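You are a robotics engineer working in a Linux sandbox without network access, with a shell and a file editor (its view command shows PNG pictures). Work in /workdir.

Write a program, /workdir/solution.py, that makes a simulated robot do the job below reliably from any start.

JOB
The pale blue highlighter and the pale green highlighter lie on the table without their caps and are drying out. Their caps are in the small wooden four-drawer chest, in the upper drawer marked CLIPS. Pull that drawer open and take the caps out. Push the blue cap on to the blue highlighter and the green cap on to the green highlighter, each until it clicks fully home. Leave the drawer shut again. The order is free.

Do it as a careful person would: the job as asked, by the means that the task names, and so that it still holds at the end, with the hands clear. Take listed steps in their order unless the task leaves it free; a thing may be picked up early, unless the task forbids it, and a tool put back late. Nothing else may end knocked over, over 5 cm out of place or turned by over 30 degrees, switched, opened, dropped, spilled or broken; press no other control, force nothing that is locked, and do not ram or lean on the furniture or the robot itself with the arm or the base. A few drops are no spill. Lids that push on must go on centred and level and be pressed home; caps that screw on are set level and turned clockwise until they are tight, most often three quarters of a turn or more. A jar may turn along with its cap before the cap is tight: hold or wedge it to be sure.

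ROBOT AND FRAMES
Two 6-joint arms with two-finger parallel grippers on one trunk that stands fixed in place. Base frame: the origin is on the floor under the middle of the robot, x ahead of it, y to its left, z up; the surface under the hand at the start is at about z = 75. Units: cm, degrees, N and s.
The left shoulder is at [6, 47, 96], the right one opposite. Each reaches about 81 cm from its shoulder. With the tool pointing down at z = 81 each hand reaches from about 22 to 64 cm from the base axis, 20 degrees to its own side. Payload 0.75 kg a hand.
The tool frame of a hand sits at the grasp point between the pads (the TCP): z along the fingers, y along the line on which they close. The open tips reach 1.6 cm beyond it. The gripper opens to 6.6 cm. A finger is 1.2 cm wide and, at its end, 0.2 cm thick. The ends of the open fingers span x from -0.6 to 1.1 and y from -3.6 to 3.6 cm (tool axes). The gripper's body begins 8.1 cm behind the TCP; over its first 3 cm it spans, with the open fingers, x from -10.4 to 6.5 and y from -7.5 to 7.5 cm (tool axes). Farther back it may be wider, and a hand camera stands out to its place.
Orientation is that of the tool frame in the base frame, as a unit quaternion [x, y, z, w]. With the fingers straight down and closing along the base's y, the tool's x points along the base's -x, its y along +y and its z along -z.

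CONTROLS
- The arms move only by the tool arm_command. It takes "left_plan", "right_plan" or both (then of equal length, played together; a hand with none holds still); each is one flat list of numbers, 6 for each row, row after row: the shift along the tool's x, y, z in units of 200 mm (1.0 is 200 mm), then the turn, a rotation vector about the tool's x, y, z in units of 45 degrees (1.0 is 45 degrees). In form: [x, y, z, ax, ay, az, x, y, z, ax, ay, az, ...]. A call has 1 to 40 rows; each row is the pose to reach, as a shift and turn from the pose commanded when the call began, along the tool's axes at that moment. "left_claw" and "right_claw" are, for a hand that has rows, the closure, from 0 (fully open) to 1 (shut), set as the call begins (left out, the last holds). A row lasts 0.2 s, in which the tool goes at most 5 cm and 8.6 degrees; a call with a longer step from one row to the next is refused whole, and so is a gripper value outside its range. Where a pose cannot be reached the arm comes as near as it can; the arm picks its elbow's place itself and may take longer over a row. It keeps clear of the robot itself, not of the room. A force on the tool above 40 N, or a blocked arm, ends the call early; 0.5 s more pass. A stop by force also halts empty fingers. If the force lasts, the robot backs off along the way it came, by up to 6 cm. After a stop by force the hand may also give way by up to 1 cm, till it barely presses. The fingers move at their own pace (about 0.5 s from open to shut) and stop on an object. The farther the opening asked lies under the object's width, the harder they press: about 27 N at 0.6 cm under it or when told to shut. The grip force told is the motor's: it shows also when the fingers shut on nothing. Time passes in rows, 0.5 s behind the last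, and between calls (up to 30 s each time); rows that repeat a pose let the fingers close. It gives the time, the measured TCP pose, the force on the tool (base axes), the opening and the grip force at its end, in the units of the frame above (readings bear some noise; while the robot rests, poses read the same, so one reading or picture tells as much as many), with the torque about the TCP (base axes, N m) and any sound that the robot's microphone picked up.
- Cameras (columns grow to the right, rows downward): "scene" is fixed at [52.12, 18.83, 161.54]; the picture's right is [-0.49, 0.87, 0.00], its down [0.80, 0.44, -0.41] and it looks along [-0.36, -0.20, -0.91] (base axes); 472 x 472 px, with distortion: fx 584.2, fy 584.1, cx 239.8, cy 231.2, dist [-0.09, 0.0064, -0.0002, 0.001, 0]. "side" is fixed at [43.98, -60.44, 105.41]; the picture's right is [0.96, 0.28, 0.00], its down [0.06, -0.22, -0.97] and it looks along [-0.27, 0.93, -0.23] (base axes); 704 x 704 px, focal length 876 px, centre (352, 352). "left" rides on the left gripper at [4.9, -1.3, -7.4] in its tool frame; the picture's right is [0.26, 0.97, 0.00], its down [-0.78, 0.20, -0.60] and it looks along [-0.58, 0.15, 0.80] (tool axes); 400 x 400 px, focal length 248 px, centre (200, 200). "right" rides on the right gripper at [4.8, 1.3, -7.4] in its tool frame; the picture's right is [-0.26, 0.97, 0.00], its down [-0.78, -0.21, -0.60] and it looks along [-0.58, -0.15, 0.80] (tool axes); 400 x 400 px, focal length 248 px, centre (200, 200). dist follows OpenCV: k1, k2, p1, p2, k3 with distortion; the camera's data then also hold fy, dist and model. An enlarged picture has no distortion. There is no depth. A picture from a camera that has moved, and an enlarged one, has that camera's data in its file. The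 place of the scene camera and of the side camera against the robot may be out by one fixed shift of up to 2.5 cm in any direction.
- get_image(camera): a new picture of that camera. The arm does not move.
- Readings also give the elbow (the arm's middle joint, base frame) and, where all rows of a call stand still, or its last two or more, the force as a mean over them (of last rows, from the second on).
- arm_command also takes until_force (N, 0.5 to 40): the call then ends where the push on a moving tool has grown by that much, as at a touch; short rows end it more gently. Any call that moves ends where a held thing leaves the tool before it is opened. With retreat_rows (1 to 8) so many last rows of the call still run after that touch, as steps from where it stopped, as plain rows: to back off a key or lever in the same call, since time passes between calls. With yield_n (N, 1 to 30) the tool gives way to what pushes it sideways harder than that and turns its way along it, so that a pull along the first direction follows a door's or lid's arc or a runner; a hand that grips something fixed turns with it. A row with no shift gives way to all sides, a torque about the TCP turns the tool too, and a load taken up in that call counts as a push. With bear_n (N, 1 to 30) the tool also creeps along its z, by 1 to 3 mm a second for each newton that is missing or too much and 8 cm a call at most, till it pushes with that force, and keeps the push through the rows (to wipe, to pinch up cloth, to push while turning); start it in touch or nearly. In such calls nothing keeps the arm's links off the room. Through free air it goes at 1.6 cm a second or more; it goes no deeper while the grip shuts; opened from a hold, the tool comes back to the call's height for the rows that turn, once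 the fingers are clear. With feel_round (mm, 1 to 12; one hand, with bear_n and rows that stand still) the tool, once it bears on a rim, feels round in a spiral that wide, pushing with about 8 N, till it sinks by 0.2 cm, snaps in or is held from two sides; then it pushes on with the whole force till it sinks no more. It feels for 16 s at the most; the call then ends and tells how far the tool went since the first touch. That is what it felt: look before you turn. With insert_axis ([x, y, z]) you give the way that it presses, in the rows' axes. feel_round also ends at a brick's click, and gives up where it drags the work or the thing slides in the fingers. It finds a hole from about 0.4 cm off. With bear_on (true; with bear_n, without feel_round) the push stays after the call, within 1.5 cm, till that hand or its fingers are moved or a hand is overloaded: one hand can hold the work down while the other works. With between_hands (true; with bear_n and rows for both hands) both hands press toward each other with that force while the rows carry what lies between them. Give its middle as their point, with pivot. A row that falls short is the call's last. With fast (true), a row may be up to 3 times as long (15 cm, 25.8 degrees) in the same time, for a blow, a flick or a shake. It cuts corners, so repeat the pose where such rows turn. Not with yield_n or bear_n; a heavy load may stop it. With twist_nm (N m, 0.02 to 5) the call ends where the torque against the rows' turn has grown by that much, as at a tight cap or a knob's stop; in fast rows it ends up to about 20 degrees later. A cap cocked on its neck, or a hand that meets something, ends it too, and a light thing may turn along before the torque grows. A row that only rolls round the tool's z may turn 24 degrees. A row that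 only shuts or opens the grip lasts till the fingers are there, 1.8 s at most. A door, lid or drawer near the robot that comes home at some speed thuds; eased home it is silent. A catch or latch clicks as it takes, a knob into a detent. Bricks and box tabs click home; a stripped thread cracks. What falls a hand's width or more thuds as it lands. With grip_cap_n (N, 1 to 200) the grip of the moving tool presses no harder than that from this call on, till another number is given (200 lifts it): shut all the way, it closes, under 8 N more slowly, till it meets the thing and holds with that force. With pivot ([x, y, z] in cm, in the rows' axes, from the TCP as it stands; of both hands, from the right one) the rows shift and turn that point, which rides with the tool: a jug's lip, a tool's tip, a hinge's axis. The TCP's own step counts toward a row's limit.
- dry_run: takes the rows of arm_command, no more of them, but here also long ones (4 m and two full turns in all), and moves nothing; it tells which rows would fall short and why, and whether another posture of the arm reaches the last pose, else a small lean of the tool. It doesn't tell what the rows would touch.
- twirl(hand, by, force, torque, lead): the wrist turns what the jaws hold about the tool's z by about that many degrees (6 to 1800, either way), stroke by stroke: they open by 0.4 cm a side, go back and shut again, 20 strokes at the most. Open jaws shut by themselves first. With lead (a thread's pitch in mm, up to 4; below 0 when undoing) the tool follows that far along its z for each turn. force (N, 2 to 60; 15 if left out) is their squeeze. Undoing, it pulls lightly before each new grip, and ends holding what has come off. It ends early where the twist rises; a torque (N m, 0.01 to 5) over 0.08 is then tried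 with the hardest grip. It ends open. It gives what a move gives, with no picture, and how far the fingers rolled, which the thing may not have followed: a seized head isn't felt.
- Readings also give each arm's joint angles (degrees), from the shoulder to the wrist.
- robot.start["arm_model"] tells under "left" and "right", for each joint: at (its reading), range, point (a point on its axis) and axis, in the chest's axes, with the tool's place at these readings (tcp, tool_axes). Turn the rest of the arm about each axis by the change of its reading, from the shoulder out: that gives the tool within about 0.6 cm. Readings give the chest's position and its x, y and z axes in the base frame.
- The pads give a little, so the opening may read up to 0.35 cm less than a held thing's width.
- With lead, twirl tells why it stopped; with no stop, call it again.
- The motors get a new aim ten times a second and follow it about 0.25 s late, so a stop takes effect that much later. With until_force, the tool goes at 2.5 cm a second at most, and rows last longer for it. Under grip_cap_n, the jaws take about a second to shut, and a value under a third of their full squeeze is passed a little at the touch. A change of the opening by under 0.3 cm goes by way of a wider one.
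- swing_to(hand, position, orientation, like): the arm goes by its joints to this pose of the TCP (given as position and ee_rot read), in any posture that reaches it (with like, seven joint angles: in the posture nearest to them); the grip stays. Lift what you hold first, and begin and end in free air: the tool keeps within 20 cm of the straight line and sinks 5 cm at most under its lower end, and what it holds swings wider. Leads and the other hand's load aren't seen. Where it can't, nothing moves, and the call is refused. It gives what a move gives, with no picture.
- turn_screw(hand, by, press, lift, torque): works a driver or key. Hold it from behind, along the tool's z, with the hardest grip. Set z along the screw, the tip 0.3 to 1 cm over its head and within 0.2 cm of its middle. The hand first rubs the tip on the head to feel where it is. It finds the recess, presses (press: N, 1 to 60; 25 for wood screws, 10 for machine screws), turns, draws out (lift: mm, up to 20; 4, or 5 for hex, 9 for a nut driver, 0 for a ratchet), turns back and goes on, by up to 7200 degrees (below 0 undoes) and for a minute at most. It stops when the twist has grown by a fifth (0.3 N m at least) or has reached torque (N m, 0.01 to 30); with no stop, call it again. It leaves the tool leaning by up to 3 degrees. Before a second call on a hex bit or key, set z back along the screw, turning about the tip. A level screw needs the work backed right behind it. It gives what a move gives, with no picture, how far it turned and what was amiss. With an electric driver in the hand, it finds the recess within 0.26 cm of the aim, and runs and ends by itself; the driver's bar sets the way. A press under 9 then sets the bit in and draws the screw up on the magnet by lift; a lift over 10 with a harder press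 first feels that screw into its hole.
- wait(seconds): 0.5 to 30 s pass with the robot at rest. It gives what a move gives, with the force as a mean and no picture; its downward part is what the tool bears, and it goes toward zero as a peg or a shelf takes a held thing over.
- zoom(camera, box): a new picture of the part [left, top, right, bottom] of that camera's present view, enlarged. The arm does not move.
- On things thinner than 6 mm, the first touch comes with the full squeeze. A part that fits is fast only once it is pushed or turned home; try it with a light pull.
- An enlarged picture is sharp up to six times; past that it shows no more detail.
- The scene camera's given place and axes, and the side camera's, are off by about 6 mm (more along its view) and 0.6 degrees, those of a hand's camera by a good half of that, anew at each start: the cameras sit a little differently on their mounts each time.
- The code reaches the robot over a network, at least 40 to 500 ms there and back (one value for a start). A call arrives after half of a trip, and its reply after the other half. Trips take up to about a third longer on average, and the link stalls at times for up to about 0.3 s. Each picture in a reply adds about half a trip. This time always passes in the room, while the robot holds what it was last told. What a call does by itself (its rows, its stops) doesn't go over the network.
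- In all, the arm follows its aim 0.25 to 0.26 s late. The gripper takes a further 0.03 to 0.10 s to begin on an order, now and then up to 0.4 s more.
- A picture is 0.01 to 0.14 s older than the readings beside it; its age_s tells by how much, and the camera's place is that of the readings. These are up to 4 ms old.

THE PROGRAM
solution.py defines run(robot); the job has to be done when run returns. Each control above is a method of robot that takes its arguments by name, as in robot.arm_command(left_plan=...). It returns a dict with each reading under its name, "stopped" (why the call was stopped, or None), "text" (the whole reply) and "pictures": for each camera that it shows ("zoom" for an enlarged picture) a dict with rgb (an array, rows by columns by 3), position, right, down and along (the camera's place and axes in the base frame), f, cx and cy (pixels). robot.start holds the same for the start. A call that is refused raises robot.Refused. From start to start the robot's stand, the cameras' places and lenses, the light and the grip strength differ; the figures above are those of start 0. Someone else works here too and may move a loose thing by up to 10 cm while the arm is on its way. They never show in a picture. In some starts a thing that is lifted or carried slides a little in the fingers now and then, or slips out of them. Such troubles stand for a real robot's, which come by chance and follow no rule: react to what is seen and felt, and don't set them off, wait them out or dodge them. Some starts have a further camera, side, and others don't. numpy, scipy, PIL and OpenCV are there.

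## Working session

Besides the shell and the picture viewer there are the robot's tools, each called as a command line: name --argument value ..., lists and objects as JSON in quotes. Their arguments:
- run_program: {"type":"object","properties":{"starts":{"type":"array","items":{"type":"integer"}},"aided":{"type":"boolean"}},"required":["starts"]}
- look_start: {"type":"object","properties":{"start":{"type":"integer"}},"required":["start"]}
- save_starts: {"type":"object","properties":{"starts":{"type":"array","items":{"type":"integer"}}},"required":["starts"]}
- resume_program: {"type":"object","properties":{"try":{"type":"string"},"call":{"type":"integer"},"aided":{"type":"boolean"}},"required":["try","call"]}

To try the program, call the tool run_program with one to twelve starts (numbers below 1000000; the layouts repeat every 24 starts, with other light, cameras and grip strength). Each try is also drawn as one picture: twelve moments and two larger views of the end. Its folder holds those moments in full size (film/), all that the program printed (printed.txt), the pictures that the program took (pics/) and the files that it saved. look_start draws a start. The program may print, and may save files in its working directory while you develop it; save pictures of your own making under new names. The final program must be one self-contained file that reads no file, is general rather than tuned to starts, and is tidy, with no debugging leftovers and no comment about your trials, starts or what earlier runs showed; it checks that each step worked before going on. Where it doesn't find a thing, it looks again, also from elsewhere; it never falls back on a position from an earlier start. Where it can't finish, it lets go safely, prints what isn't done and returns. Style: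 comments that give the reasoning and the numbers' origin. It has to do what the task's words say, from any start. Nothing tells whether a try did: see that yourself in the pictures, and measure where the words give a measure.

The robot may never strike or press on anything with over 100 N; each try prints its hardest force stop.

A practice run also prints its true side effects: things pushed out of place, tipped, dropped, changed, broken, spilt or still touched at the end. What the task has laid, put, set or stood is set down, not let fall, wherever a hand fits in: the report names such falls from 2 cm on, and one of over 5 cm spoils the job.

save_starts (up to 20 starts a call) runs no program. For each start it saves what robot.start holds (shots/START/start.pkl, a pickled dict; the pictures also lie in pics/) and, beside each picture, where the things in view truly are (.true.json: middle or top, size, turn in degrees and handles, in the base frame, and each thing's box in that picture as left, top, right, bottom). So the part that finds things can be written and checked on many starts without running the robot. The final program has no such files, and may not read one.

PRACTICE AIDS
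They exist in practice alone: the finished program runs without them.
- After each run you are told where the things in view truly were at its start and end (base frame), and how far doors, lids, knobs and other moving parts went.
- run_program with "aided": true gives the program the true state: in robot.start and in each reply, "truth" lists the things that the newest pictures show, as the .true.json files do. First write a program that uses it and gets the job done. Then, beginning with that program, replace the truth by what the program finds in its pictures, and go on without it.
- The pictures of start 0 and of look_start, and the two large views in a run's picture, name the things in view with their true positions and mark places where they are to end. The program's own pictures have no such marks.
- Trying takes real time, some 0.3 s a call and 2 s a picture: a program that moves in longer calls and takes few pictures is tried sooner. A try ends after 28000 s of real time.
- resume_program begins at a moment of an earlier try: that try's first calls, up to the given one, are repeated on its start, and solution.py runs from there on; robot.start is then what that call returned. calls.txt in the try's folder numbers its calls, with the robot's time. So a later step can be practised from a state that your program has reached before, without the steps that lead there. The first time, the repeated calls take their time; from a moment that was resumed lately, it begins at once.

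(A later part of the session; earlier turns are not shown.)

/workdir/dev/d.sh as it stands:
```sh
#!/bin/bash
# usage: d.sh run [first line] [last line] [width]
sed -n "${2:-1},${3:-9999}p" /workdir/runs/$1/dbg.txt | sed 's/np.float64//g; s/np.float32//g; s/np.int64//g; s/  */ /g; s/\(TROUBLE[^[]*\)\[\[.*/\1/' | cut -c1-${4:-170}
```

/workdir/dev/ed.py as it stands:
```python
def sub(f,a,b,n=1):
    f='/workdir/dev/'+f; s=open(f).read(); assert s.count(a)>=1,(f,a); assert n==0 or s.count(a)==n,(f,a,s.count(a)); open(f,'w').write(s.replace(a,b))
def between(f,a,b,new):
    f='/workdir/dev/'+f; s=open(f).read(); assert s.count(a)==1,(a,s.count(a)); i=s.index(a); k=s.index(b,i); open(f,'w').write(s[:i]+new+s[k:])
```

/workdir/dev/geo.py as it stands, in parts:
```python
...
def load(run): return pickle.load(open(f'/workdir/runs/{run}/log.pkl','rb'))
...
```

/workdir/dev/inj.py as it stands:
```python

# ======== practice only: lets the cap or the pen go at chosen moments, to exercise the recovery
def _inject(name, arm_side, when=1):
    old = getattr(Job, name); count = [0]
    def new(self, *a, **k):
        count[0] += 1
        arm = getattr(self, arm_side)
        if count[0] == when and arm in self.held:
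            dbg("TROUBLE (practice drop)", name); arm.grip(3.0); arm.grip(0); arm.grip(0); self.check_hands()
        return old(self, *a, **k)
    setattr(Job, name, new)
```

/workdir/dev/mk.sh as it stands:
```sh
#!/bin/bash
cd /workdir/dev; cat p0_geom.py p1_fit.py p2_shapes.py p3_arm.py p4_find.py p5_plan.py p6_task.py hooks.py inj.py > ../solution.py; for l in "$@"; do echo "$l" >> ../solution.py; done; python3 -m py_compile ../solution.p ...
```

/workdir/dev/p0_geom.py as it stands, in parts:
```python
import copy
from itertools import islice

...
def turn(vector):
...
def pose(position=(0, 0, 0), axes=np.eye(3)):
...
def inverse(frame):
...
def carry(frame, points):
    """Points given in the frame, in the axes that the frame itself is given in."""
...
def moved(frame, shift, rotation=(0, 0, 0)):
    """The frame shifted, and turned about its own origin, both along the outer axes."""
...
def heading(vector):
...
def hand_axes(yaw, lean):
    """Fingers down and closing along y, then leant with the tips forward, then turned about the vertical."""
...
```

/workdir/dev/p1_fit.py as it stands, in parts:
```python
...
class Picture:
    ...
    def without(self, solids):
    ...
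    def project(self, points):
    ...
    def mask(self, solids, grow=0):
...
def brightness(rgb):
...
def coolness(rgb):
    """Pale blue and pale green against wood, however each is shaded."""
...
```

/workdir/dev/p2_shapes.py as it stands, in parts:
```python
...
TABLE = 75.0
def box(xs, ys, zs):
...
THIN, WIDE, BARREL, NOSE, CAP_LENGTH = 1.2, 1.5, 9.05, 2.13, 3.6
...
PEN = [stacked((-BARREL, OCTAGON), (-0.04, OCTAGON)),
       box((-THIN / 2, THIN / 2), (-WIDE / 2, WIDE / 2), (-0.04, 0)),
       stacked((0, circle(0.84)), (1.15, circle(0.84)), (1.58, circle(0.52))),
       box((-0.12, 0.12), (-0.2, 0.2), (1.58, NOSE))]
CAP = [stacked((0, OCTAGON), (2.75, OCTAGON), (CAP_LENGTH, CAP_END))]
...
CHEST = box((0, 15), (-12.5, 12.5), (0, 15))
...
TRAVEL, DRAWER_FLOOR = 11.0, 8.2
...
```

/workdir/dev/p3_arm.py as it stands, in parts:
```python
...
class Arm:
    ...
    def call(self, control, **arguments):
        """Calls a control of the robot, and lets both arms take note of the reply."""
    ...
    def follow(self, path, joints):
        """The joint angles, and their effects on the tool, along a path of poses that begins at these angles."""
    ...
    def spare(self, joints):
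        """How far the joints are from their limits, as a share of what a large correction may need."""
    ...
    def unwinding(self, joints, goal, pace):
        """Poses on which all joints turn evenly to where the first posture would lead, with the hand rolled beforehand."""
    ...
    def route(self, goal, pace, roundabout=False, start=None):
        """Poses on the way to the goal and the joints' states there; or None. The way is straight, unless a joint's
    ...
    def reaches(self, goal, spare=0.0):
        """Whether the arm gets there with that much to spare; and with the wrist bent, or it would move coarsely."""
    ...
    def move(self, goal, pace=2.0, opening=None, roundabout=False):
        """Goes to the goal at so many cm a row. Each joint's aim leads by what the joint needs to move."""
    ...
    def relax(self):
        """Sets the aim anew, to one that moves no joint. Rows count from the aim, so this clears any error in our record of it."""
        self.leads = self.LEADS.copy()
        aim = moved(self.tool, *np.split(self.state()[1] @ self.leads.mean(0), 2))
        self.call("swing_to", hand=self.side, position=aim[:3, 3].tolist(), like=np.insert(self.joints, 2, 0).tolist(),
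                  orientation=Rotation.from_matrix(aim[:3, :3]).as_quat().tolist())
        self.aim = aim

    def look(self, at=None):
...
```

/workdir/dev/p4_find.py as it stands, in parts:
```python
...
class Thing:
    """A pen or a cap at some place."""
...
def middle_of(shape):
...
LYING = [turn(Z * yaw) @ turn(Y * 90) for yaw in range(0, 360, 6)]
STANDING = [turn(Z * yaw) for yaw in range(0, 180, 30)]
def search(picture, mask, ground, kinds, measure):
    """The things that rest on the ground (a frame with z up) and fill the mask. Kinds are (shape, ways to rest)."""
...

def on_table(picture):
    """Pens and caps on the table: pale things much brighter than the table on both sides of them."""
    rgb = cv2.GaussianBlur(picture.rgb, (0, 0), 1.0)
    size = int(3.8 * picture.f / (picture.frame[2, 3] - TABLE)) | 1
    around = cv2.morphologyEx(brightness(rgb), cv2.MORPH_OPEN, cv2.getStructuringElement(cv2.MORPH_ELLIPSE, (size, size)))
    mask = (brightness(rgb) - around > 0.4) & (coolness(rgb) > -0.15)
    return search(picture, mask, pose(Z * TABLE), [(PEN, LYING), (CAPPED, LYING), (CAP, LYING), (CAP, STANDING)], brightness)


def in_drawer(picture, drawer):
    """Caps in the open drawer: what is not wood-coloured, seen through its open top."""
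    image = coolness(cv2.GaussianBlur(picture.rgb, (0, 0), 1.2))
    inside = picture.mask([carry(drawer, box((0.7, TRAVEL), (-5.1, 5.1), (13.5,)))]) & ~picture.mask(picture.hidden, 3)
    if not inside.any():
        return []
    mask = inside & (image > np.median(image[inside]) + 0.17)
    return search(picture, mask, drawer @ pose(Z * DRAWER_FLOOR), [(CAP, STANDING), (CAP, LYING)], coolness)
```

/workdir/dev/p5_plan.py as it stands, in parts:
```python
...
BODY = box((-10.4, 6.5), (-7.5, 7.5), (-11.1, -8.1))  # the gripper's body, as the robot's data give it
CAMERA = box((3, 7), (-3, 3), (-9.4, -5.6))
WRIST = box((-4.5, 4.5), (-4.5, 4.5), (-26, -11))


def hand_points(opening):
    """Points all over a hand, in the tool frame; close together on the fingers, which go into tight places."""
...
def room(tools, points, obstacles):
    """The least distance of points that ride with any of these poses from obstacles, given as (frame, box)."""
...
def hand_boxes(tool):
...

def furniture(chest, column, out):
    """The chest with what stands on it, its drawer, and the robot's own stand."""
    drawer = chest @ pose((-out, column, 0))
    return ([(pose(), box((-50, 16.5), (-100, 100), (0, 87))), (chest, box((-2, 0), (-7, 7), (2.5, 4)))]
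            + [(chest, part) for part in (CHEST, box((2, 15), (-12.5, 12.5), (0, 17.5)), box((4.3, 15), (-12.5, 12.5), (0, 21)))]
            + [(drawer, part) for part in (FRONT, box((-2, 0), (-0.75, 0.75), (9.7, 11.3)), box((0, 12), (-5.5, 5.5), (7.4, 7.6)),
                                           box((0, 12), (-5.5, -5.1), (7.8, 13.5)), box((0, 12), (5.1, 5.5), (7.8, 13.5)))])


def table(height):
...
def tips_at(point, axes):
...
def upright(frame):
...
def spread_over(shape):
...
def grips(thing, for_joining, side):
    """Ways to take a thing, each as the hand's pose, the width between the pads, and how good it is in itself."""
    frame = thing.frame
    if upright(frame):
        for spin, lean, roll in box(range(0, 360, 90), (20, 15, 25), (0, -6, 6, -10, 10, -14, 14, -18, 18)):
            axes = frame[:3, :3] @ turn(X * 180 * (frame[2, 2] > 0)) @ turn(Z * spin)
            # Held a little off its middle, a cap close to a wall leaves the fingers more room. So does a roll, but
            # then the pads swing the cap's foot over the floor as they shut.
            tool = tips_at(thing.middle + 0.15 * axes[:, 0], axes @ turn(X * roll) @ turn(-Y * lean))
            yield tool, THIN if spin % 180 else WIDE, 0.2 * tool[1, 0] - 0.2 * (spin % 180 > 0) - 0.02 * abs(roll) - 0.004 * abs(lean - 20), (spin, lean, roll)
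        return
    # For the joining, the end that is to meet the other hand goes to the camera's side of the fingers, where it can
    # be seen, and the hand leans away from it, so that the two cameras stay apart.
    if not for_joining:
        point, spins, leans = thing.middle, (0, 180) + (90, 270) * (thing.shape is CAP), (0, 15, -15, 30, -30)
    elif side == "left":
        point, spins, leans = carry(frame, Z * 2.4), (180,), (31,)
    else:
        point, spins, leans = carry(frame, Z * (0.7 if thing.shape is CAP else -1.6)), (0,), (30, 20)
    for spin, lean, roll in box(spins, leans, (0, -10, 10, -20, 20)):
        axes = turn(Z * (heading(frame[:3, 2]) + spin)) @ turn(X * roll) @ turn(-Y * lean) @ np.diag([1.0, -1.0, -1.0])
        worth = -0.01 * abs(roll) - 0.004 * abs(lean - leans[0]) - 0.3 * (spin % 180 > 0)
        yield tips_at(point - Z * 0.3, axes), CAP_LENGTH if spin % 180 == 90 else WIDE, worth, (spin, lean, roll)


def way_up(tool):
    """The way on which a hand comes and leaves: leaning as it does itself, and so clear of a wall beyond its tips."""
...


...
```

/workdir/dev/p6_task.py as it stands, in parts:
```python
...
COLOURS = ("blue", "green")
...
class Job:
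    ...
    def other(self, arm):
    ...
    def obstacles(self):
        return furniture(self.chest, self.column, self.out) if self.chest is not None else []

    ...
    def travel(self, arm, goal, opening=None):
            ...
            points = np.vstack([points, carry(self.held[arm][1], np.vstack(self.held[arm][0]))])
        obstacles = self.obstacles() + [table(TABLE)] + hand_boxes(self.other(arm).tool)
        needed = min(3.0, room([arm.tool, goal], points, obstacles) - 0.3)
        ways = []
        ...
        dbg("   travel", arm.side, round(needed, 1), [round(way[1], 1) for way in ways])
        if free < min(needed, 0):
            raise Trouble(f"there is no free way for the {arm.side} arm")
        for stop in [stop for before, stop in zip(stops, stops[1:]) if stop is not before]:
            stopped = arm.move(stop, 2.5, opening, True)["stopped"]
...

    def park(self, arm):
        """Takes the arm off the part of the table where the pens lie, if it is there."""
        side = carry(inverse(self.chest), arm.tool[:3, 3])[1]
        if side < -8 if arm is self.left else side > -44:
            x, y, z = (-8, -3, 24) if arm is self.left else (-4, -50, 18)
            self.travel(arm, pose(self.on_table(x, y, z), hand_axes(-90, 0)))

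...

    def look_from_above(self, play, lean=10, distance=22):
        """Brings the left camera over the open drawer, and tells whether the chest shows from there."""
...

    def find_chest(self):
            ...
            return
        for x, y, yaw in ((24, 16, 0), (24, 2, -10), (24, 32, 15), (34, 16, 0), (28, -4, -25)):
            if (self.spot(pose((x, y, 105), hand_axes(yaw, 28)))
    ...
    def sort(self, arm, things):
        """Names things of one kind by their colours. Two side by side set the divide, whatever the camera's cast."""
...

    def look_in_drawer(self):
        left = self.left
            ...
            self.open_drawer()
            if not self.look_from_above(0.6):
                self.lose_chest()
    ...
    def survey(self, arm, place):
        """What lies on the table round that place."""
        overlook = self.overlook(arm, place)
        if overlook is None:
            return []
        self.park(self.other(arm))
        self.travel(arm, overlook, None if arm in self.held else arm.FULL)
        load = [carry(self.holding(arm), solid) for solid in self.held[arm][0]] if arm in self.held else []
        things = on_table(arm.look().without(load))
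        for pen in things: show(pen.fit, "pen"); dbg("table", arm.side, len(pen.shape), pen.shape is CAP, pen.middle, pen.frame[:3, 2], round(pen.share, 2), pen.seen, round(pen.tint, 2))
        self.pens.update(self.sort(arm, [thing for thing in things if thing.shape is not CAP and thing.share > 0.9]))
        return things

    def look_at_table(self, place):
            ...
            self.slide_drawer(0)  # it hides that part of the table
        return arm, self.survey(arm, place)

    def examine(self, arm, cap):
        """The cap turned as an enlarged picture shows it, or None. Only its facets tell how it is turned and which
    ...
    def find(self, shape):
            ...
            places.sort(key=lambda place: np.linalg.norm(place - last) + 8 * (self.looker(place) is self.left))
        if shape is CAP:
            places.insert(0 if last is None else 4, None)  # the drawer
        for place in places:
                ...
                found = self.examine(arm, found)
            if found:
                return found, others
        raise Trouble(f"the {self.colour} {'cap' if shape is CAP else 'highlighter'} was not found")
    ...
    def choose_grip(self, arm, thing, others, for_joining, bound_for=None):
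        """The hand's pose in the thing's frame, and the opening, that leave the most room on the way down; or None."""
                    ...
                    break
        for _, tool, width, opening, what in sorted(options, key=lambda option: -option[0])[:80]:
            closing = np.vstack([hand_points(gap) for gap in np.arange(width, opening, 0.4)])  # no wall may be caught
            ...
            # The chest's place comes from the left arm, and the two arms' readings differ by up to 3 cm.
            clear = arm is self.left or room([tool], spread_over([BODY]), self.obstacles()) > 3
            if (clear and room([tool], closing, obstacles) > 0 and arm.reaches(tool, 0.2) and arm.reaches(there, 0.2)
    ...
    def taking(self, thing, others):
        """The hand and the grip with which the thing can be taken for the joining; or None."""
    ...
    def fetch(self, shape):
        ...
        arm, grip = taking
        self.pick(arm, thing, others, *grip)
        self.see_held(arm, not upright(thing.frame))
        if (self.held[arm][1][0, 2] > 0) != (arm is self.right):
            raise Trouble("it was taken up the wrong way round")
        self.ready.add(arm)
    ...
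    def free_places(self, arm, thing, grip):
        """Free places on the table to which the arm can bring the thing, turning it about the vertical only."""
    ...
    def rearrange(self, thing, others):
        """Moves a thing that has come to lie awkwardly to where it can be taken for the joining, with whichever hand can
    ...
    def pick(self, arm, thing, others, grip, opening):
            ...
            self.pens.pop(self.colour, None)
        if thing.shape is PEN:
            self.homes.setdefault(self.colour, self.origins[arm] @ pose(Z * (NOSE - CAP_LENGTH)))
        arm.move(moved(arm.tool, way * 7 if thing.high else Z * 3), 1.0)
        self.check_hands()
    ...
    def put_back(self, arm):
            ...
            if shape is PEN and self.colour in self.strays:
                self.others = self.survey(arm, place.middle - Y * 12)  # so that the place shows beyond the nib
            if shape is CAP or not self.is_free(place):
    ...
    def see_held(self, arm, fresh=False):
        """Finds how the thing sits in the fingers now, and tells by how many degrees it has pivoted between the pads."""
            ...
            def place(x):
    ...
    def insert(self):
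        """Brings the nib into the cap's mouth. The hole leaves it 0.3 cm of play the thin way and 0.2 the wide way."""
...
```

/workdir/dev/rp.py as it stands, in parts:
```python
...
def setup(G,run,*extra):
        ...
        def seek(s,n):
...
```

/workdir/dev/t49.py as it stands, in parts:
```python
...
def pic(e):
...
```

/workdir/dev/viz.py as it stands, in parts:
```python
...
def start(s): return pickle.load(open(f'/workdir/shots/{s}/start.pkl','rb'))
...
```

View /workdir/pics/m.png

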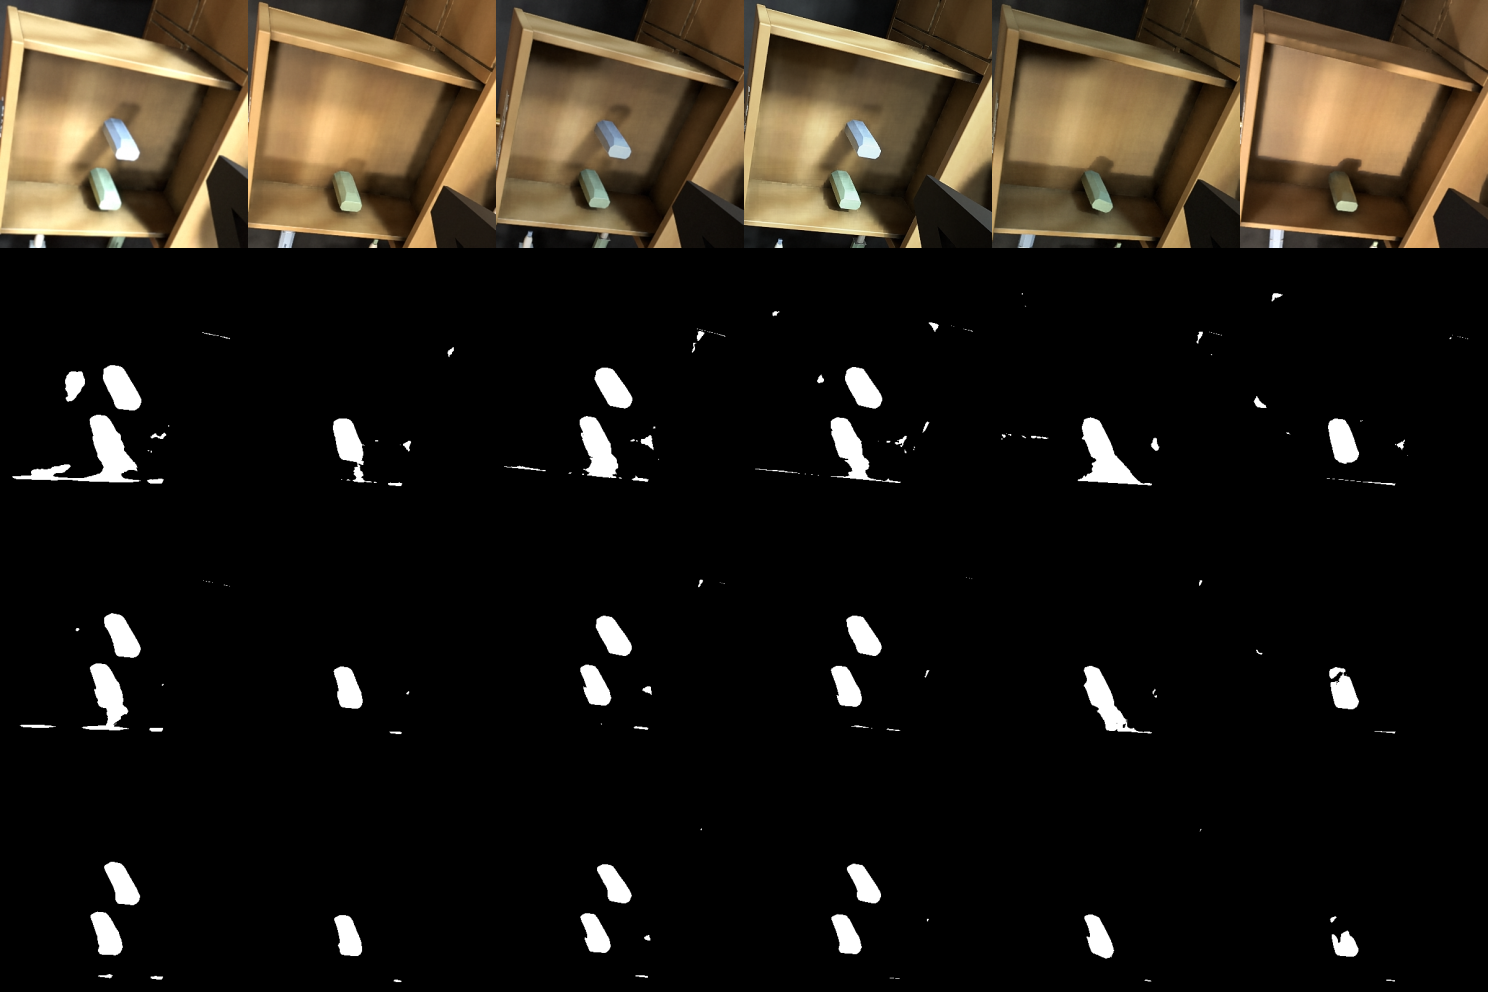

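```bash
cd /workdir/dev; mkdir -p bak4; cp p*.py bak4/; python3 - <<'E'
from ed import *
sub('p0_geom.py','from itertools import islice','from functools import partial\nfrom itertools import islice')
between('p4_find.py','def on_table(picture):','''    mask = (brightness(rgb) - around''','''def standing_out(image, width):
    """By how much each pixel tops its surroundings, for patches up to so many px wide."""
    return cv2.morphologyEx(image, cv2.MORPH_TOPHAT, cv2.getStructuringElement(cv2.MORPH_ELLIPSE, (int(width) | 1,) * 2))


def on_table(picture):
    """Pens and caps on the table: pale things much brighter than the table on both sides of them."""
    rgb = cv2.GaussianBlur(picture.rgb, (0, 0), 1.0)
''')
sub('p4_find.py','''    mask = (brightness(rgb) - around > 0.4) & (coolness(rgb) > -0.15)''','''    mask = (standing_out(brightness(rgb), 3.8 * picture.f / (picture.frame[2, 3] - TABLE)) > 0.4) & (coolness(rgb) > -0.15)''')
s=open('p4_find.py').read(); s=s[:s.index('def in_drawer')]+'''def in_drawer(picture, drawer):
    """Caps in the open drawer: what is less wood-coloured than its surroundings, seen through the open top."""
    floor = drawer @ pose(Z * DRAWER_FLOOR)
    scale = picture.f / np.linalg.norm((floor - picture.frame)[:3, 3])  # px to the cm
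    image = standing_out(coolness(cv2.GaussianBlur(picture.rgb, (0, 0), 1.2)), 2.8 * scale)
    image *= picture.mask([carry(drawer, box((0.7, TRAVEL), (-5.1, 5.1), (13.5,)))])
    # In the sun a cap tints the wall beside it, and in the shade the wood tints the cap; so no one level suits all.
    caps = [cap for level in (0.28, 0.2, 0.12) for cap in search(picture, image > level, floor, [(CAP, STANDING), (CAP, LYING)], coolness)]
    caps.sort(key=lambda cap: -cap.share)
    pixels = [picture.project(cap.middle) for cap in caps]
    return [cap for k, cap in enumerate(caps) if all(np.linalg.norm(pixels[k] - better) > 1.3 * scale for better in pixels[:k])]
'''; open('p4_find.py','w').write(s)

sub('p5_plan.py','''def furniture(chest, column, out):
    """The chest with what stands on it, its drawer, and the robot's own stand."""
    drawer = chest @ pose((-out, column, 0))
    return ([(pose(), box((-50, 16.5), (-100, 100), (0, 87))), (chest, box((-2, 0), (-7, 7), (2.5, 4)))]
            + [(chest, part) for part in (CHEST, box((2, 15), (-12.5, 12.5), (0, 17.5)), box((4.3, 15), (-12.5, 12.5), (0, 21)))]
''','''def furniture(chest, column, out):
    """The chest with its lower knobs and what stands on it, and its drawer."""
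    drawer = chest @ pose((-out, column, 0))
    return ([(chest, part) for part in (CHEST, box((-2, 0), (-7, 7), (2.5, 4)), box((2, 15), (-12.5, 12.5), (0, 17.5)),
                                        box((4.3, 15), (-12.5, 12.5), (0, 21)))]
''')
sub('p5_plan.py','''WRIST = box((-4.5, 4.5), (-4.5, 4.5), (-26, -11))
''','''WRIST = box((-4.5, 4.5), (-4.5, 4.5), (-26, -11))
STAND = pose(), box((-50, 17.5), (-100, 100), (0, 85))  # the plate that bears the arms, with 1.5 cm added for their error
''')
sub('p5_plan.py','box(spins, leans, (0, -10, 10, -20, 20))','box(spins, leans, (0, -10, 10, -20, 20) + (-30, 30) * (not for_joining))')
sub('p6_task.py','''        return furniture(self.chest, self.column, self.out) if self.chest is not None else []''','''        return [STAND] + (furniture(self.chest, self.column, self.out) if self.chest is not None else [])''')
sub('p6_task.py','spread_over([BODY]), self.obstacles()) > 3','spread_over([BODY]), furniture(self.chest, self.column, self.out)) > 3')
sub('p6_task.py','''        obstacles = self.obstacles() + [table(TABLE)] + hand_boxes(self.other(arm).tool)
        needed''','''        if room([goal], points, hand_boxes(self.other(arm).tool)) < 0:
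            self.park(self.other(arm))
        obstacles = self.obstacles() + [table(TABLE)] + hand_boxes(self.other(arm).tool)
        needed''')
sub('p6_task.py','''        if free < min(needed, 0):
            raise''','''        if free < min(needed, 0):
            arm.move(arm.tool @ pose(-Z * 5))  # there may be one from farther back
            raise''')
between('p6_task.py','''        side = carry(inverse(self.chest), arm.tool[:3, 3])[1]''','''            x, y, z = (-8, -3, 24)''','''        sides = carry(inverse(self.chest) @ arm.tool, np.vstack([BODY, WRIST]))[:, 1]
        if sides.min() < -18 if arm is self.left else sides.max() > -37:
''')
sub('p6_task.py','''    def look_in_drawer(self):''','''    def look_in_drawer(self, lean):''')
sub('p6_task.py','self.look_from_above(0.6)','self.look_from_above(0.6, lean)')
sub('p6_task.py','def look_from_above(self, play, lean=10, distance=22)','def look_from_above(self, play, lean, distance=22)')
sub('p6_task.py','''        return arm, self.survey(arm, place)
''','''        self.survey(arm, place)
        return arm, self.others
''')
sub('p6_task.py','''        """What lies on the table round that place."""
        overlook = self.overlook(arm, place)
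        if overlook is None:
            return []
''','''        """Finds what lies on the table round that place."""
        overlook, self.others = self.overlook(arm, place), []
        if overlook is None:
            return
''')
sub('p6_task.py','''        things = on_table(arm.look().without(load))
        for pen in things:''','''        self.others = on_table(arm.look().without(load))
        for pen in self.others:''')
sub('p6_task.py','''for thing in things if thing.shape is not CAP and thing.share > 0.9]))
        return things
''','''for thing in self.others if thing.shape is not CAP and thing.share > 0.9]))
''')
sub('p6_task.py','self.others = self.survey(arm, place.middle - Y * 12)','self.survey(arm, place.middle - Y * 12)')
between('p6_task.py','''        if shape is CAP:
            places.insert(0 if last''','''            if found:
                return found, others''','''        looks = [partial(self.look_at_table, place) for place in places]
        if shape is CAP:
            for lean in (24, 10):
                looks.insert(0 if last is None else 4, partial(self.look_in_drawer, lean))
        for look in looks:
            arm, things = look()
            # Many a small patch on the table nearly fits a cap; in the drawer there is nothing else.
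            fitting = [thing for thing in things if thing.shape is shape and thing.share > (0.7 if thing.high else 0.85 if shape is CAP else 0.8)]
            found = self.sort(arm, fitting).get(self.colour)
            others, self.others = ([thing for thing in group if thing is not found] for group in (things, self.others))
            if found and shape is CAP:
                if not found.high:
                    self.strays[self.colour] = found.middle
                found = self.examine(arm, found)
''')
sub('p6_task.py','''        if thing.shape is PEN:
            self.homes.setdefault(self.colour, self.origins[arm] @ pose(Z * (NOSE - CAP_LENGTH)))
''','')
sub('p6_task.py','''        self.pick(arm, thing, others, *grip)
        self.see_held(arm, not''','''        self.pick(arm, thing, others, *grip)
        if shape is PEN:
            self.homes.setdefault(self.colour, self.origins[arm] @ pose(Z * (NOSE - CAP_LENGTH)))
        self.see_held(arm, not''')
sub('p3_arm.py','''        self.call("swing_to", hand=self.side, position=aim[:3, 3].tolist(), like=np.insert(self.joints, 2, 0).tolist(),
                  orientation=Rotation.from_matrix(aim[:3, :3]).as_quat().tolist())
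        self.aim = aim
''','''        with suppress(Trouble):  # close to the other hand this is refused, and the aim stays as it is
            self.call("swing_to", hand=self.side, position=aim[:3, 3].tolist(), like=np.insert(self.joints, 2, 0).tolist(),
                      orientation=Rotation.from_matrix(aim[:3, :3]).as_quat().tolist())
            self.aim = aim
''')
sub('p0_geom.py','from functools','from contextlib import suppress\nfrom functools')
E
cat > t49b.py <<'E'
exec(open('t49.py').read().split('for th in')[0]); bad=[]; sh=[]; t=time.time()
for e in D:
    caps=in_drawer(pic(e),e[7]); sh+=[c.share for c in caps]
    if len(caps)!=e[8] or any(not upright(c.frame) for c in caps): bad.append((e[0],e[1],e[8],[(float(round(c.share,2)),carry(inverse(e[7]),c.middle).round(1),upright(c.frame)) for c in caps]))
print(len(D),bad,np.sort(sh)[:12],(time.time()-t)/len(D))
E
python3 t49b.py
```

```text
133 [] [0.82 0.82 0.84 0.84 0.85 0.85 0.88 0.88 0.89 0.9  0.9  0.92] 1.3706167013125312
```

```bash
cd /workdir/dev; python3 - <<'E'
from ed import *
sub('p6_task.py','''        if room([goal], points, hand_boxes(self.other(arm).tool)) < 0:''','''        if self.chest is not None and room([goal], points, hand_boxes(self.other(arm).tool)) < 0:''')
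sub('p6_task.py','(34, 16, 0), (28, -4, -25))','(34, 16, 0), (26, 6, -35))')
E
cat > t51.py <<'E'
# planner only: a pen moved by up to 10 cm
from rp import *
import time
G=globals(); j,rb,log=setup(G,sys.argv[1]); rb.seek(47); G['dbg']=lambda *a:None; G['truth']=lambda n:[]
print('chest',j.chest[:3,3],[round(room([pose((x,y,105),hand_axes(w,28))],hand_points(6.6),hand_boxes(pose((38,-20,101),hand_axes(0,12)))),1) for x,y,w in((24,2,-10),(26,6,-35))])
def lying(x,y,yaw): return Thing(PEN,pose(j.on_table(x,y,.6),turn(Z*(90+yaw))@turn(Y*90))@pose(-middle_of(PEN)))
rng=np.random.default_rng(0); at={'blue':(-5.5,-25.3),'green':(4.5,-25.3)}
for colour in COLOURS:
  res=[]
  for r in (6,10):
    for a in range(0,360,30):
        for arm,p in((j.left,(-8,-3,24)),(j.right,(-2,-30,18))):
            arm.tool=pose(j.on_table(*p),hand_axes(-90,0)); arm.joints=arm.follow(arm.unwinding(arm.first_joints,arm.tool,2.5),arm.first_joints)[-1][0]
        j.held={}; j.colour=colour; j.out=11; oc=COLOURS[colour=='blue']; other=lying(*at[oc],0); j.pens={oc:other}; j.others=[other]; j.homes={}
        x,y=at[colour][0]+r*np.cos(np.radians(a)),at[colour][1]+r*np.sin(np.radians(a)); pen=lying(x,y,rng.uniform(-12,12))
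        if x<-14.5 or room([pen.frame],spread_over(PEN),[other.bounds,(j.chest,CHEST)])<1: continue
        msg=[]
        def pick(h,*a): j.held[h]=(PEN,inverse(a[2])); msg.append(h.side[0])
        def put(h,place): G['pen']=Thing(PEN,place); j.held={}; msg.append(str(carry(inverse(j.chest),pen.middle)[:2].round()))
        j.pick,j.put_down=pick,put; j.slide_drawer=lambda g: (setattr(j,'out',0),msg.append('shut'))
        for n in range(4):
            tk=j.taking(pen,[other])
            if tk: break
            try: j.rearrange(pen,[other])
            except Trouble as e: msg.append('STUCK'); break
        else: msg.append('NEVER')
        res.append(msg)
        if msg: print('  ',colour,round(x,1),round(y,1),*msg,flush=True)
  print(colour,len(res),'direct',sum(not m for m in res))
E
(python3 t51.py 031_start112 > /tmp/a1.txt; python3 t51.py 031_start113 > /tmp/a2.txt;  python3 t51.py 031_start114 > /tmp/a3.txt) & (python3 t51.py 031_start115 > /tmp/a4.txt; python3 t51.py 031_start116 > /tmp/a5.txt); wait; cat /tmp/a[1-5].txt | sed 's/np.float64//g'
```

```text
chest [35.02 15.71 76.4 ] [(9.1), (11.8)]
   blue -11.5 -25.3 r [ -8. -24.]
   blue -10.7 -28.3 r [ -8. -27.]
   blue -5.5 -15.3 shut STUCK
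   blue -10.5 -16.6 shut l [ -8. -21.]
   blue -14.2 -20.3 l [ -5. -30.]
   blue -14.2 -30.3 shut STUCK
   blue -10.5 -34.0 r [ -5. -33.]
blue 19 direct 12
   green 4.5 -19.3 r [  3. -21.]
green 18 direct 17
chest [43.41 18.09 74.92] [(9.1), (11.8)]
   blue -5.5 -15.3 r [ -5. -18.]
blue 19 direct 18
   green 14.5 -25.3 shut STUCK
   green 13.2 -20.3 shut STUCK
green 18 direct 16
chest [39.77 11.98 75.91] [(9.1), (11.8)]
   blue -5.5 -15.3 shut r [ -5. -18.]
   blue -10.5 -16.6 shut
blue 19 direct 17
green 18 direct 18
chest [38.28 15.56 75.1 ] [(9.1), (11.8)]
   blue -5.5 -15.3 r [ -5. -18.]
   blue -10.5 -16.6 r [ -8. -18.]
blue 19 direct 17
green 18 direct 18
chest [39.03 22.03 75.34] [(9.1), (11.8)]
   blue -5.5 -15.3 l [  0. -33.]
   blue -10.5 -16.6 r [ -8. -18.]
blue 19 direct 17
   green 13.2 -20.3 r [  9. -21.]
green 18 direct 17
```

```bash
cd /workdir/dev; cat > t52.py <<'E'
exec(open('t51.py').read().split('for colour in COLOURS')[0])
x,y=map(float,sys.argv[2:4]); j.held={}; j.colour='blue'; j.out=0; j.pens={}; j.others=[]; j.homes={}
for arm,p in((j.left,(-8,-3,24)),(j.right,(-2,-30,18))):
    arm.tool=pose(j.on_table(*p),hand_axes(-90,0)); arm.joints=arm.follow(arm.unwinding(arm.first_joints,arm.tool,2.5),arm.first_joints)[-1][0]
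pen=lying(x,y,0)
for arm in j.team:
    for tool,w,worth,what in grips(pen,False,arm.side):
        ob=j.obstacles()+[table(74.35)]; free=room([moved(tool,way_up(tool)*u) for u in(0,1.5,3,6)],hand_points(2.4),ob)
        r=arm.route(tool,5.,True)
        if free>.05 and r and abs(what[1])<20 and abs(what[2]) in(0,20,30): print(arm.side,np.array(what),round(free,2),round(room([tool],spread_over([BODY]),furniture(j.chest,j.column,0)),1),r[1][-1][0].round(),round(arm.spare(r[1][-1][0]),2),arm.reaches(moved(tool,way_up(tool)*9)))
    g=j.choose_grip(arm,pen,[],False); print(arm.side,'grip',g is not None, g and len(list(islice(j.free_places(arm,pen,g[0]),20))))
E
python3 t52.py 031_start112 -5.5 -15.3; python3 t52.py 031_start112 -14.2 -30.3; python3 t52.py 031_start113 13.2 -20.3
```

```text
chest [35.02 15.71 76.4 ] [np.float64(9.1), np.float64(11.8)]
left grip False None
right grip False None
chest [35.02 15.71 76.4 ] [np.float64(9.1), np.float64(11.8)]
left grip False None
right grip False None
chest [43.41 18.09 74.92] [np.float64(9.1), np.float64(11.8)]
left grip False None
right grip False None
```

```bash
cd /workdir/dev; sed -i 's/if free>.05 and r and abs(what\[1\])<20 and abs(what\[2\]) in(0,20,30): print(arm.side,np.array(what),round(free,2),\(.*\),r\[1\]\[-1\]\[0\].round(),round(arm.spare(r\[1\]\[-1\]\[0\]),2),/if free>.05 and abs(what[2]) in(0,20,30): print(arm.side,np.array(what),round(free,2),\1,r and r[1][-1][0].round(),r and round(arm.spare(r[1][-1][0]),2),/' t52.py; python3 t52.py 031_start112 -5.5 -15.3 | head -50; python3 - <<'E'
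import pickle
st=pickle.load(open('/workdir/shots/0/start.pkl','rb')); print(st['arm_model']['right']['range'])
E
```

```text
chest [35.02 15.71 76.4 ] [np.float64(9.1), np.float64(11.8)]
left [ 0. 30.  0.] 0.71 1.4 None None False
left grip False None
right [ 0. 30.  0.] 0.71 1.4 [ 59.  38. 101.  45.  21. 109.] 1.7 True
right grip False None
[[-175.0, 175.0], [-104.0, 70.0], [0.0, 0.0], [2.0, 178.0], [-175.0, 175.0], [-105.0, 126.0], [-175.0, 175.0]]
```

```bash
cd /workdir/dev; cat > t53.py <<'E'
exec(open('t52.py').read().split('for arm in j.team:\n    for tool')[0])
for tool,w,worth,what in grips(pen,False,'right'):
    if what[0]==0 and what[1] in(0,15): print(np.array(what),tool[:3,3],np.array([room([moved(tool,way_up(tool)*u) for u in(0,1.5,3,6)],hand_points(2.4),[o]) for o in j.obstacles()+[table(74.35)]]).round(1))
E
python3 t53.py 031_start112 -5.5 -15.3
```

```text
chest [35.02 15.71 76.4 ] [np.float64(9.1), np.float64(11.8)]
[0. 0. 0.] [28.04  0.62 76.91] [ 3.  -2.   2.9 -0.5  1.7  0.6  1.4  1.2 -0.1  7.1  1. ]
[  0.   0. -10.] [27.76  0.62 76.89] [ 1.2 -0.6  3.9  1.3  3.6 -0.2  1.5  2.4  0.1  7.3  0.7]
[ 0.  0. 10.] [28.32  0.62 76.89] [ 5.  -4.   2.1 -2.1 -0.3 -0.2  1.1  0.1 -0.2  6.9  0.7]
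[  0.   0. -20.] [27.49  0.62 76.81] [-0.7  1.4  4.9  3.2  5.5  1.4  1.7  3.7  1.5  7.7  0.5]
[ 0.  0. 20.] [28.59  0.62 76.81] [ 7.1 -4.6  1.4 -3.8 -2.5 -0.3  1.1 -0.1 -0.2  6.8  0.5]
[  0.   0. -30.] [27.23  0.62 76.69] [-2.3  3.4  6.   5.3  7.6  3.4  2.7  4.9  3.5  8.6  0.3]
[ 0.  0. 30.] [28.84  0.62 76.69] [ 9.2 -4.8  1.1 -4.9 -3.2 -0.2  1.1 -0.1 -0.2  6.6  0.3]
[ 0. 15.  0.] [28.04  0.22 76.75] [ 3.  -1.6  5.2 -0.5  1.6  0.6  3.7  2.4 -0.2  9.7  0.8]
[  0.  15. -10.] [27.79  0.22 76.72] [ 1.2 -0.4  6.   1.4  3.7 -0.3  4.3  3.7 -0.1 10.1  0.6]
[ 0. 15. 10.] [28.29  0.22 76.72] [ 4.3 -1.7  4.6 -1.7 -0.4  0.1  3.7  0.9 -0.2  9.3  0.6]
[  0.  15. -20.] [27.54  0.22 76.66] [-0.7  1.7  6.9  3.5  5.8  1.8  4.5  4.9  1.8 10.5  0.4]
[ 0. 15. 20.] [28.53  0.22 76.66] [ 5.7 -1.8  3.8 -1.8 -1.4 -0.3  3.7  0.1 -0.2  9.2  0.4]
[  0.  15. -30.] [27.31  0.22 76.55] [-2.3  4.   7.9  5.8  7.8  4.1  5.3  5.5  4.1 11.3  0.2]
[ 0. 15. 30.] [28.76  0.22 76.55] [ 7.3 -2.1  3.4 -1.9 -1.9 -0.1  3.7 -0.  -0.2  9.2  0.2]
```

```bash
cd /workdir/dev; python3 - <<'E'
from ed import *
between('p5_plan.py','''    if not for_joining:
        point, spins''','''def way_up(''','''    middle, short = middle_of(thing.shape)[2], thing.shape is CAP
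    if not for_joining:
        spots, spins, leans = middle + np.array([0] if short else [0, -3.2, 3]), (0, 180) + (90, 270) * short, (0, 15, -15, 30, -30)
    elif side == "left":
        spots, spins, leans = (2.4,), (180,), (31,)
    else:
        spots, spins, leans = (0.7 if short else -1.6,), (0,), (30, 20)
    for (spin, lean, roll), spot in product(box(spins, leans, (0, -10, 10, -20, 20) + (-30, 30) * (not for_joining)), spots):
        axes = turn(Z * (heading(frame[:3, 2]) + spin)) @ turn(X * roll) @ turn(-Y * lean) @ np.diag([1.0, -1.0, -1.0])
        worth = -0.01 * abs(roll) - 0.004 * abs(lean - leans[0]) - 0.3 * (spin % 180 > 0) - 0.05 * abs(spot - spots[0])
        yield tips_at(carry(frame, Z * spot) - Z * 0.3, axes), CAP_LENGTH if spin % 180 == 90 else WIDE, worth, (spin, lean, roll)


''')
sub('p0_geom.py','import islice','import islice, product')
sub('p6_task.py','key=lambda option: -option[0])[:80]:','key=lambda option: -option[0]):')
E
sed -i 's/if free>.05 and abs(what\[2\]) in(0,20,30):/if free>.05 and r and abs(what[2]) in(0,20,30):/' t52.py; time python3 t52.py 031_start112 -5.5 -15.3 | tail -12;  time python3 t52.py 031_start113 13.2 -20.3 | tail -12; sed -i 's/what\[0\]==0 and what\[1\] in(0,15)/what[0]==0 and what[1] in(30,) and what[2] in(0,-20,-30)/' t53.py;  python3 t53.py 031_start113 13.2 -20.3
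```

```text
chest [35.02 15.71 76.4 ] [np.float64(9.1), np.float64(11.8)]
left grip False None
right [ 0. 15.  0.] 0.82 1.6 [ 60.  37.  96.  13.  35. 140.] 1.25 True
right [ 0. 15. 20.] 0.37 1.4 [ 53.  44.  85.  31.  55. 127.] 1.27 True
right [ 0. 15. 30.] 0.17 1.3 [ 50.  49.  78.  36.  66. 125.] 0.94 True
right [ 0. 30.  0.] 0.71 1.4 [ 59.  38. 101.  45.  21. 109.] 1.7 True
right [ 0. 30.  0.] 0.71 4.5 [ 57.  34. 108.  54.  20.  98.] 1.91 True
right [ 0. 30. 20.] 0.26 4.3 [ 50.  40.  98.  54.  43. 104.] 1.51 True
right [180. -30.   0.] 0.4 0.4 [ 57.  34. 106.  50.  21. -77.] 1.91 True
right [180. -30. -20.] 0.07 0.1 [ 50.  41.  96.  53.  43. -74.] 1.49 True
right grip True 20
chest [43.41 18.09 74.92] [np.float64(9.1), np.float64(11.8)]
left grip False None
right [  0.  15. -30.] 0.17 6.7 [ 41.  59.  56. -13.  33. 136.] 0.24 True
right [  0.  30. -20.] 0.26 9.8 [ 35.  60.  56.  26.  34. 101.] 0.19 True
right [180. -15.  30.] 0.17 2.2 [ 42.  60.  54. -14.  34. -43.] 0.18 True
right [180. -30.  20.] 0.26 5.8 [ 35.  60.  54.  25.  35. -77.] 0.18 True
right [180. -30.  30.] 0.06 2.4 [ 40.  61.  56.  16.  23. -71.] 0.13 True
right [180. -30.  30.] 0.06 5.5 [ 37.  57.  65.  25.  19. -82.] 0.42 True
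right grip True 20
chest [43.41 18.09 74.92] [np.float64(9.1), np.float64(11.8)]
[ 0. 30.  0.] [58.4  -2.08 76.48] [33.4  5.8 15.6  5.8  5.8  9.4 14.   6.8  6.7 17.3  0.7]
[ 0. 30.  0.] [58.4  -5.28 76.48] [33.4  8.9 18.1  8.9  8.9 12.  16.9  9.9  9.8 20.4  0.7]
[ 0. 30.  0.] [58.4   0.92 76.48] [33.4  2.8 13.5  2.8  2.8  7.3 11.6  4.   3.7 14.3  0.7]
[  0.  30. -20.] [58.   -2.08 76.41] [29.1  5.4 13.   5.4  5.4  7.6 12.7  6.3  6.3 16.9  0.3]
[  0.  30. -20.] [58.   -5.28 76.41] [29.1  8.6 15.9  8.6  8.6 10.6 15.8  9.5  9.5 20.1  0.3]
[  0.  30. -20.] [58.    0.92 76.41] [29.1  2.4 10.4  2.4  2.4  4.8  9.9  3.3  3.3 13.9  0.3]
[  0.  30. -30.] [57.81 -2.08 76.33] [26.2  5.3 12.2  5.3  5.3  7.5 12.8  6.2  6.3 16.8 -0.2]
[  0.  30. -30.] [57.81 -5.28 76.33] [26.2  8.4 15.3  8.4  8.4 10.6 15.6  9.4  9.5 20.  -0.2]
[  0.  30. -30.] [57.81  0.92 76.33] [26.2  2.3  9.3  2.3  2.3  4.7  9.9  3.3  3.4 13.8 -0.2]
real	0m21.212s
user	0m21.291s
sys	0m0.062s

real	0m39.688s
user	0m39.429s
sys	0m0.095s
```

```bash
cd /workdir/dev; ./d.sh 031_start120 1 400 170 | grep -B14 -A16 "fingers' way"; ./mk.sh
```

```text
[158 t=274] shut 1.39
[161 t=276] held right [ 0.01 -0.01 0.02 1.7 -1.41 -0.2 ] [0.87 0.86 0.49 0.52 0.49] [259]
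[161 t=276] travel left 3.0 [(6.9)]
[164 t=290] chest [36.43 22.42 74.15 -1.14 3.43 3.63] 10.93 0.95
[165 t=290] cap [ 7.54 -4.18 10.13] [0.06 0.03 1. ] 0.98 -0.2
[166 t=290] examine [ 0.09 -0.13 -0.24] [0.06 0.02 1. ] -90 [0.79 0.5 0.5 0.51 0.45 0.5 0.43 0.52 0.85]
[166 t=290] grip left (((180.0), (20.0), (-10.0)), (0.56)) 2.4
[166 t=290] travel left 2.7 [(3.0)]
[169 t=296] track [34.83 11.59 84.91] 0.88 159 -0.18
[169 t=296] miss [ 0.71 -2.75 -8.28 -0.31 0.22 0.02]
[172 t=300] track [35.08 11.73 84.89] 0.88 204 -0.17
[172 t=300] miss [ 0.12 -1.19 -4.84 -0.25 0.04 -0.46]
[175 t=304] track [35.32 11.85 84.88] 0.83 279 -0.16
[175 t=304] miss [ 0.49 -0.67 -2.14 -0.63 -0.25 -0.75]
[177 t=308] TROUBLE something is in the fingers' way 
[179 t=310] travel left 2.2 [(2.5)]
[182 t=313] chest [36.5 22.44 74.17 -1.09 3.46 3.63] 10.96 0.94
[183 t=313] cap [ 7.58 -4.04 10.09] [0.05 0.02 1. ] 0.98 -0.2
[184 t=313] examine [ 0.09 -0.16 -0.26] [0.06 0.02 1. ] -105 [0.81 0.55 0.56 0.48 0.57 0.52 0.46 0.48 0.86]
[184 t=313] grip left (((180.0), (15.0), (-18.0)), (0.06)) 3.4
[184 t=313] travel left 2.9 [(3.2)]
[187 t=319] track [34.81 11.85 84.81] 0.95 157 -0.18
[187 t=319] miss [ 0.14 -2.05 -7.95 -1.25 -0.43 -1.16]
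[190 t=323] track [35.1 12.04 84.77] 0.9 216 -0.17
[190 t=323] miss [ 0.4 -0.72 -4.61 -0.81 -0.26 -0.34]
[193 t=326] track [35.32 12.14 84.81] 0.88 288 -0.16
[193 t=326] miss [ 0.08 -0.46 -2.21 -0.53 -0.01 -1.96]
[196 t=330] track [35.51 12.25 84.86] 0.84 282 -0.14
[196 t=330] miss [ 0.3 0.16 -0.04 -0.46 -0.2 -1.58]
[199 t=332] track [35.53 12.26 84.85] 0.87 328 -0.14
[199 t=332] miss [ 0.12 -0.15 0.39 -1.3 -0.36 -1.73]
1882 ../solution.py
```

```bash
cd /workdir; ls; ls runs | tail -5; cat dev/mk.sh; wc -l dev/p*.py solution.py
```

```text
__pycache__
dev
pics
runs
shots
solution.py
start0
tools_sum.py
031_start119
031_start120
031_start121
031_start122
031_start123
#!/bin/bash
cd /workdir/dev; cat p0_geom.py p1_fit.py p2_shapes.py p3_arm.py p4_find.py p5_plan.py p6_task.py hooks.py inj.py > ../solution.py; for l in "$@"; do echo "$l" >> ../solution.py; done; python3 -m py_compile ../solution.py && wc -l ../solution.py
    77 dev/p0_geom.py
   276 dev/p1_fit.py
    57 dev/p2_shapes.py
   242 dev/p3_arm.py
   217 dev/p4_find.py
   105 dev/p5_plan.py
   832 dev/p6_task.py
  1882 solution.py
  3688 total
```

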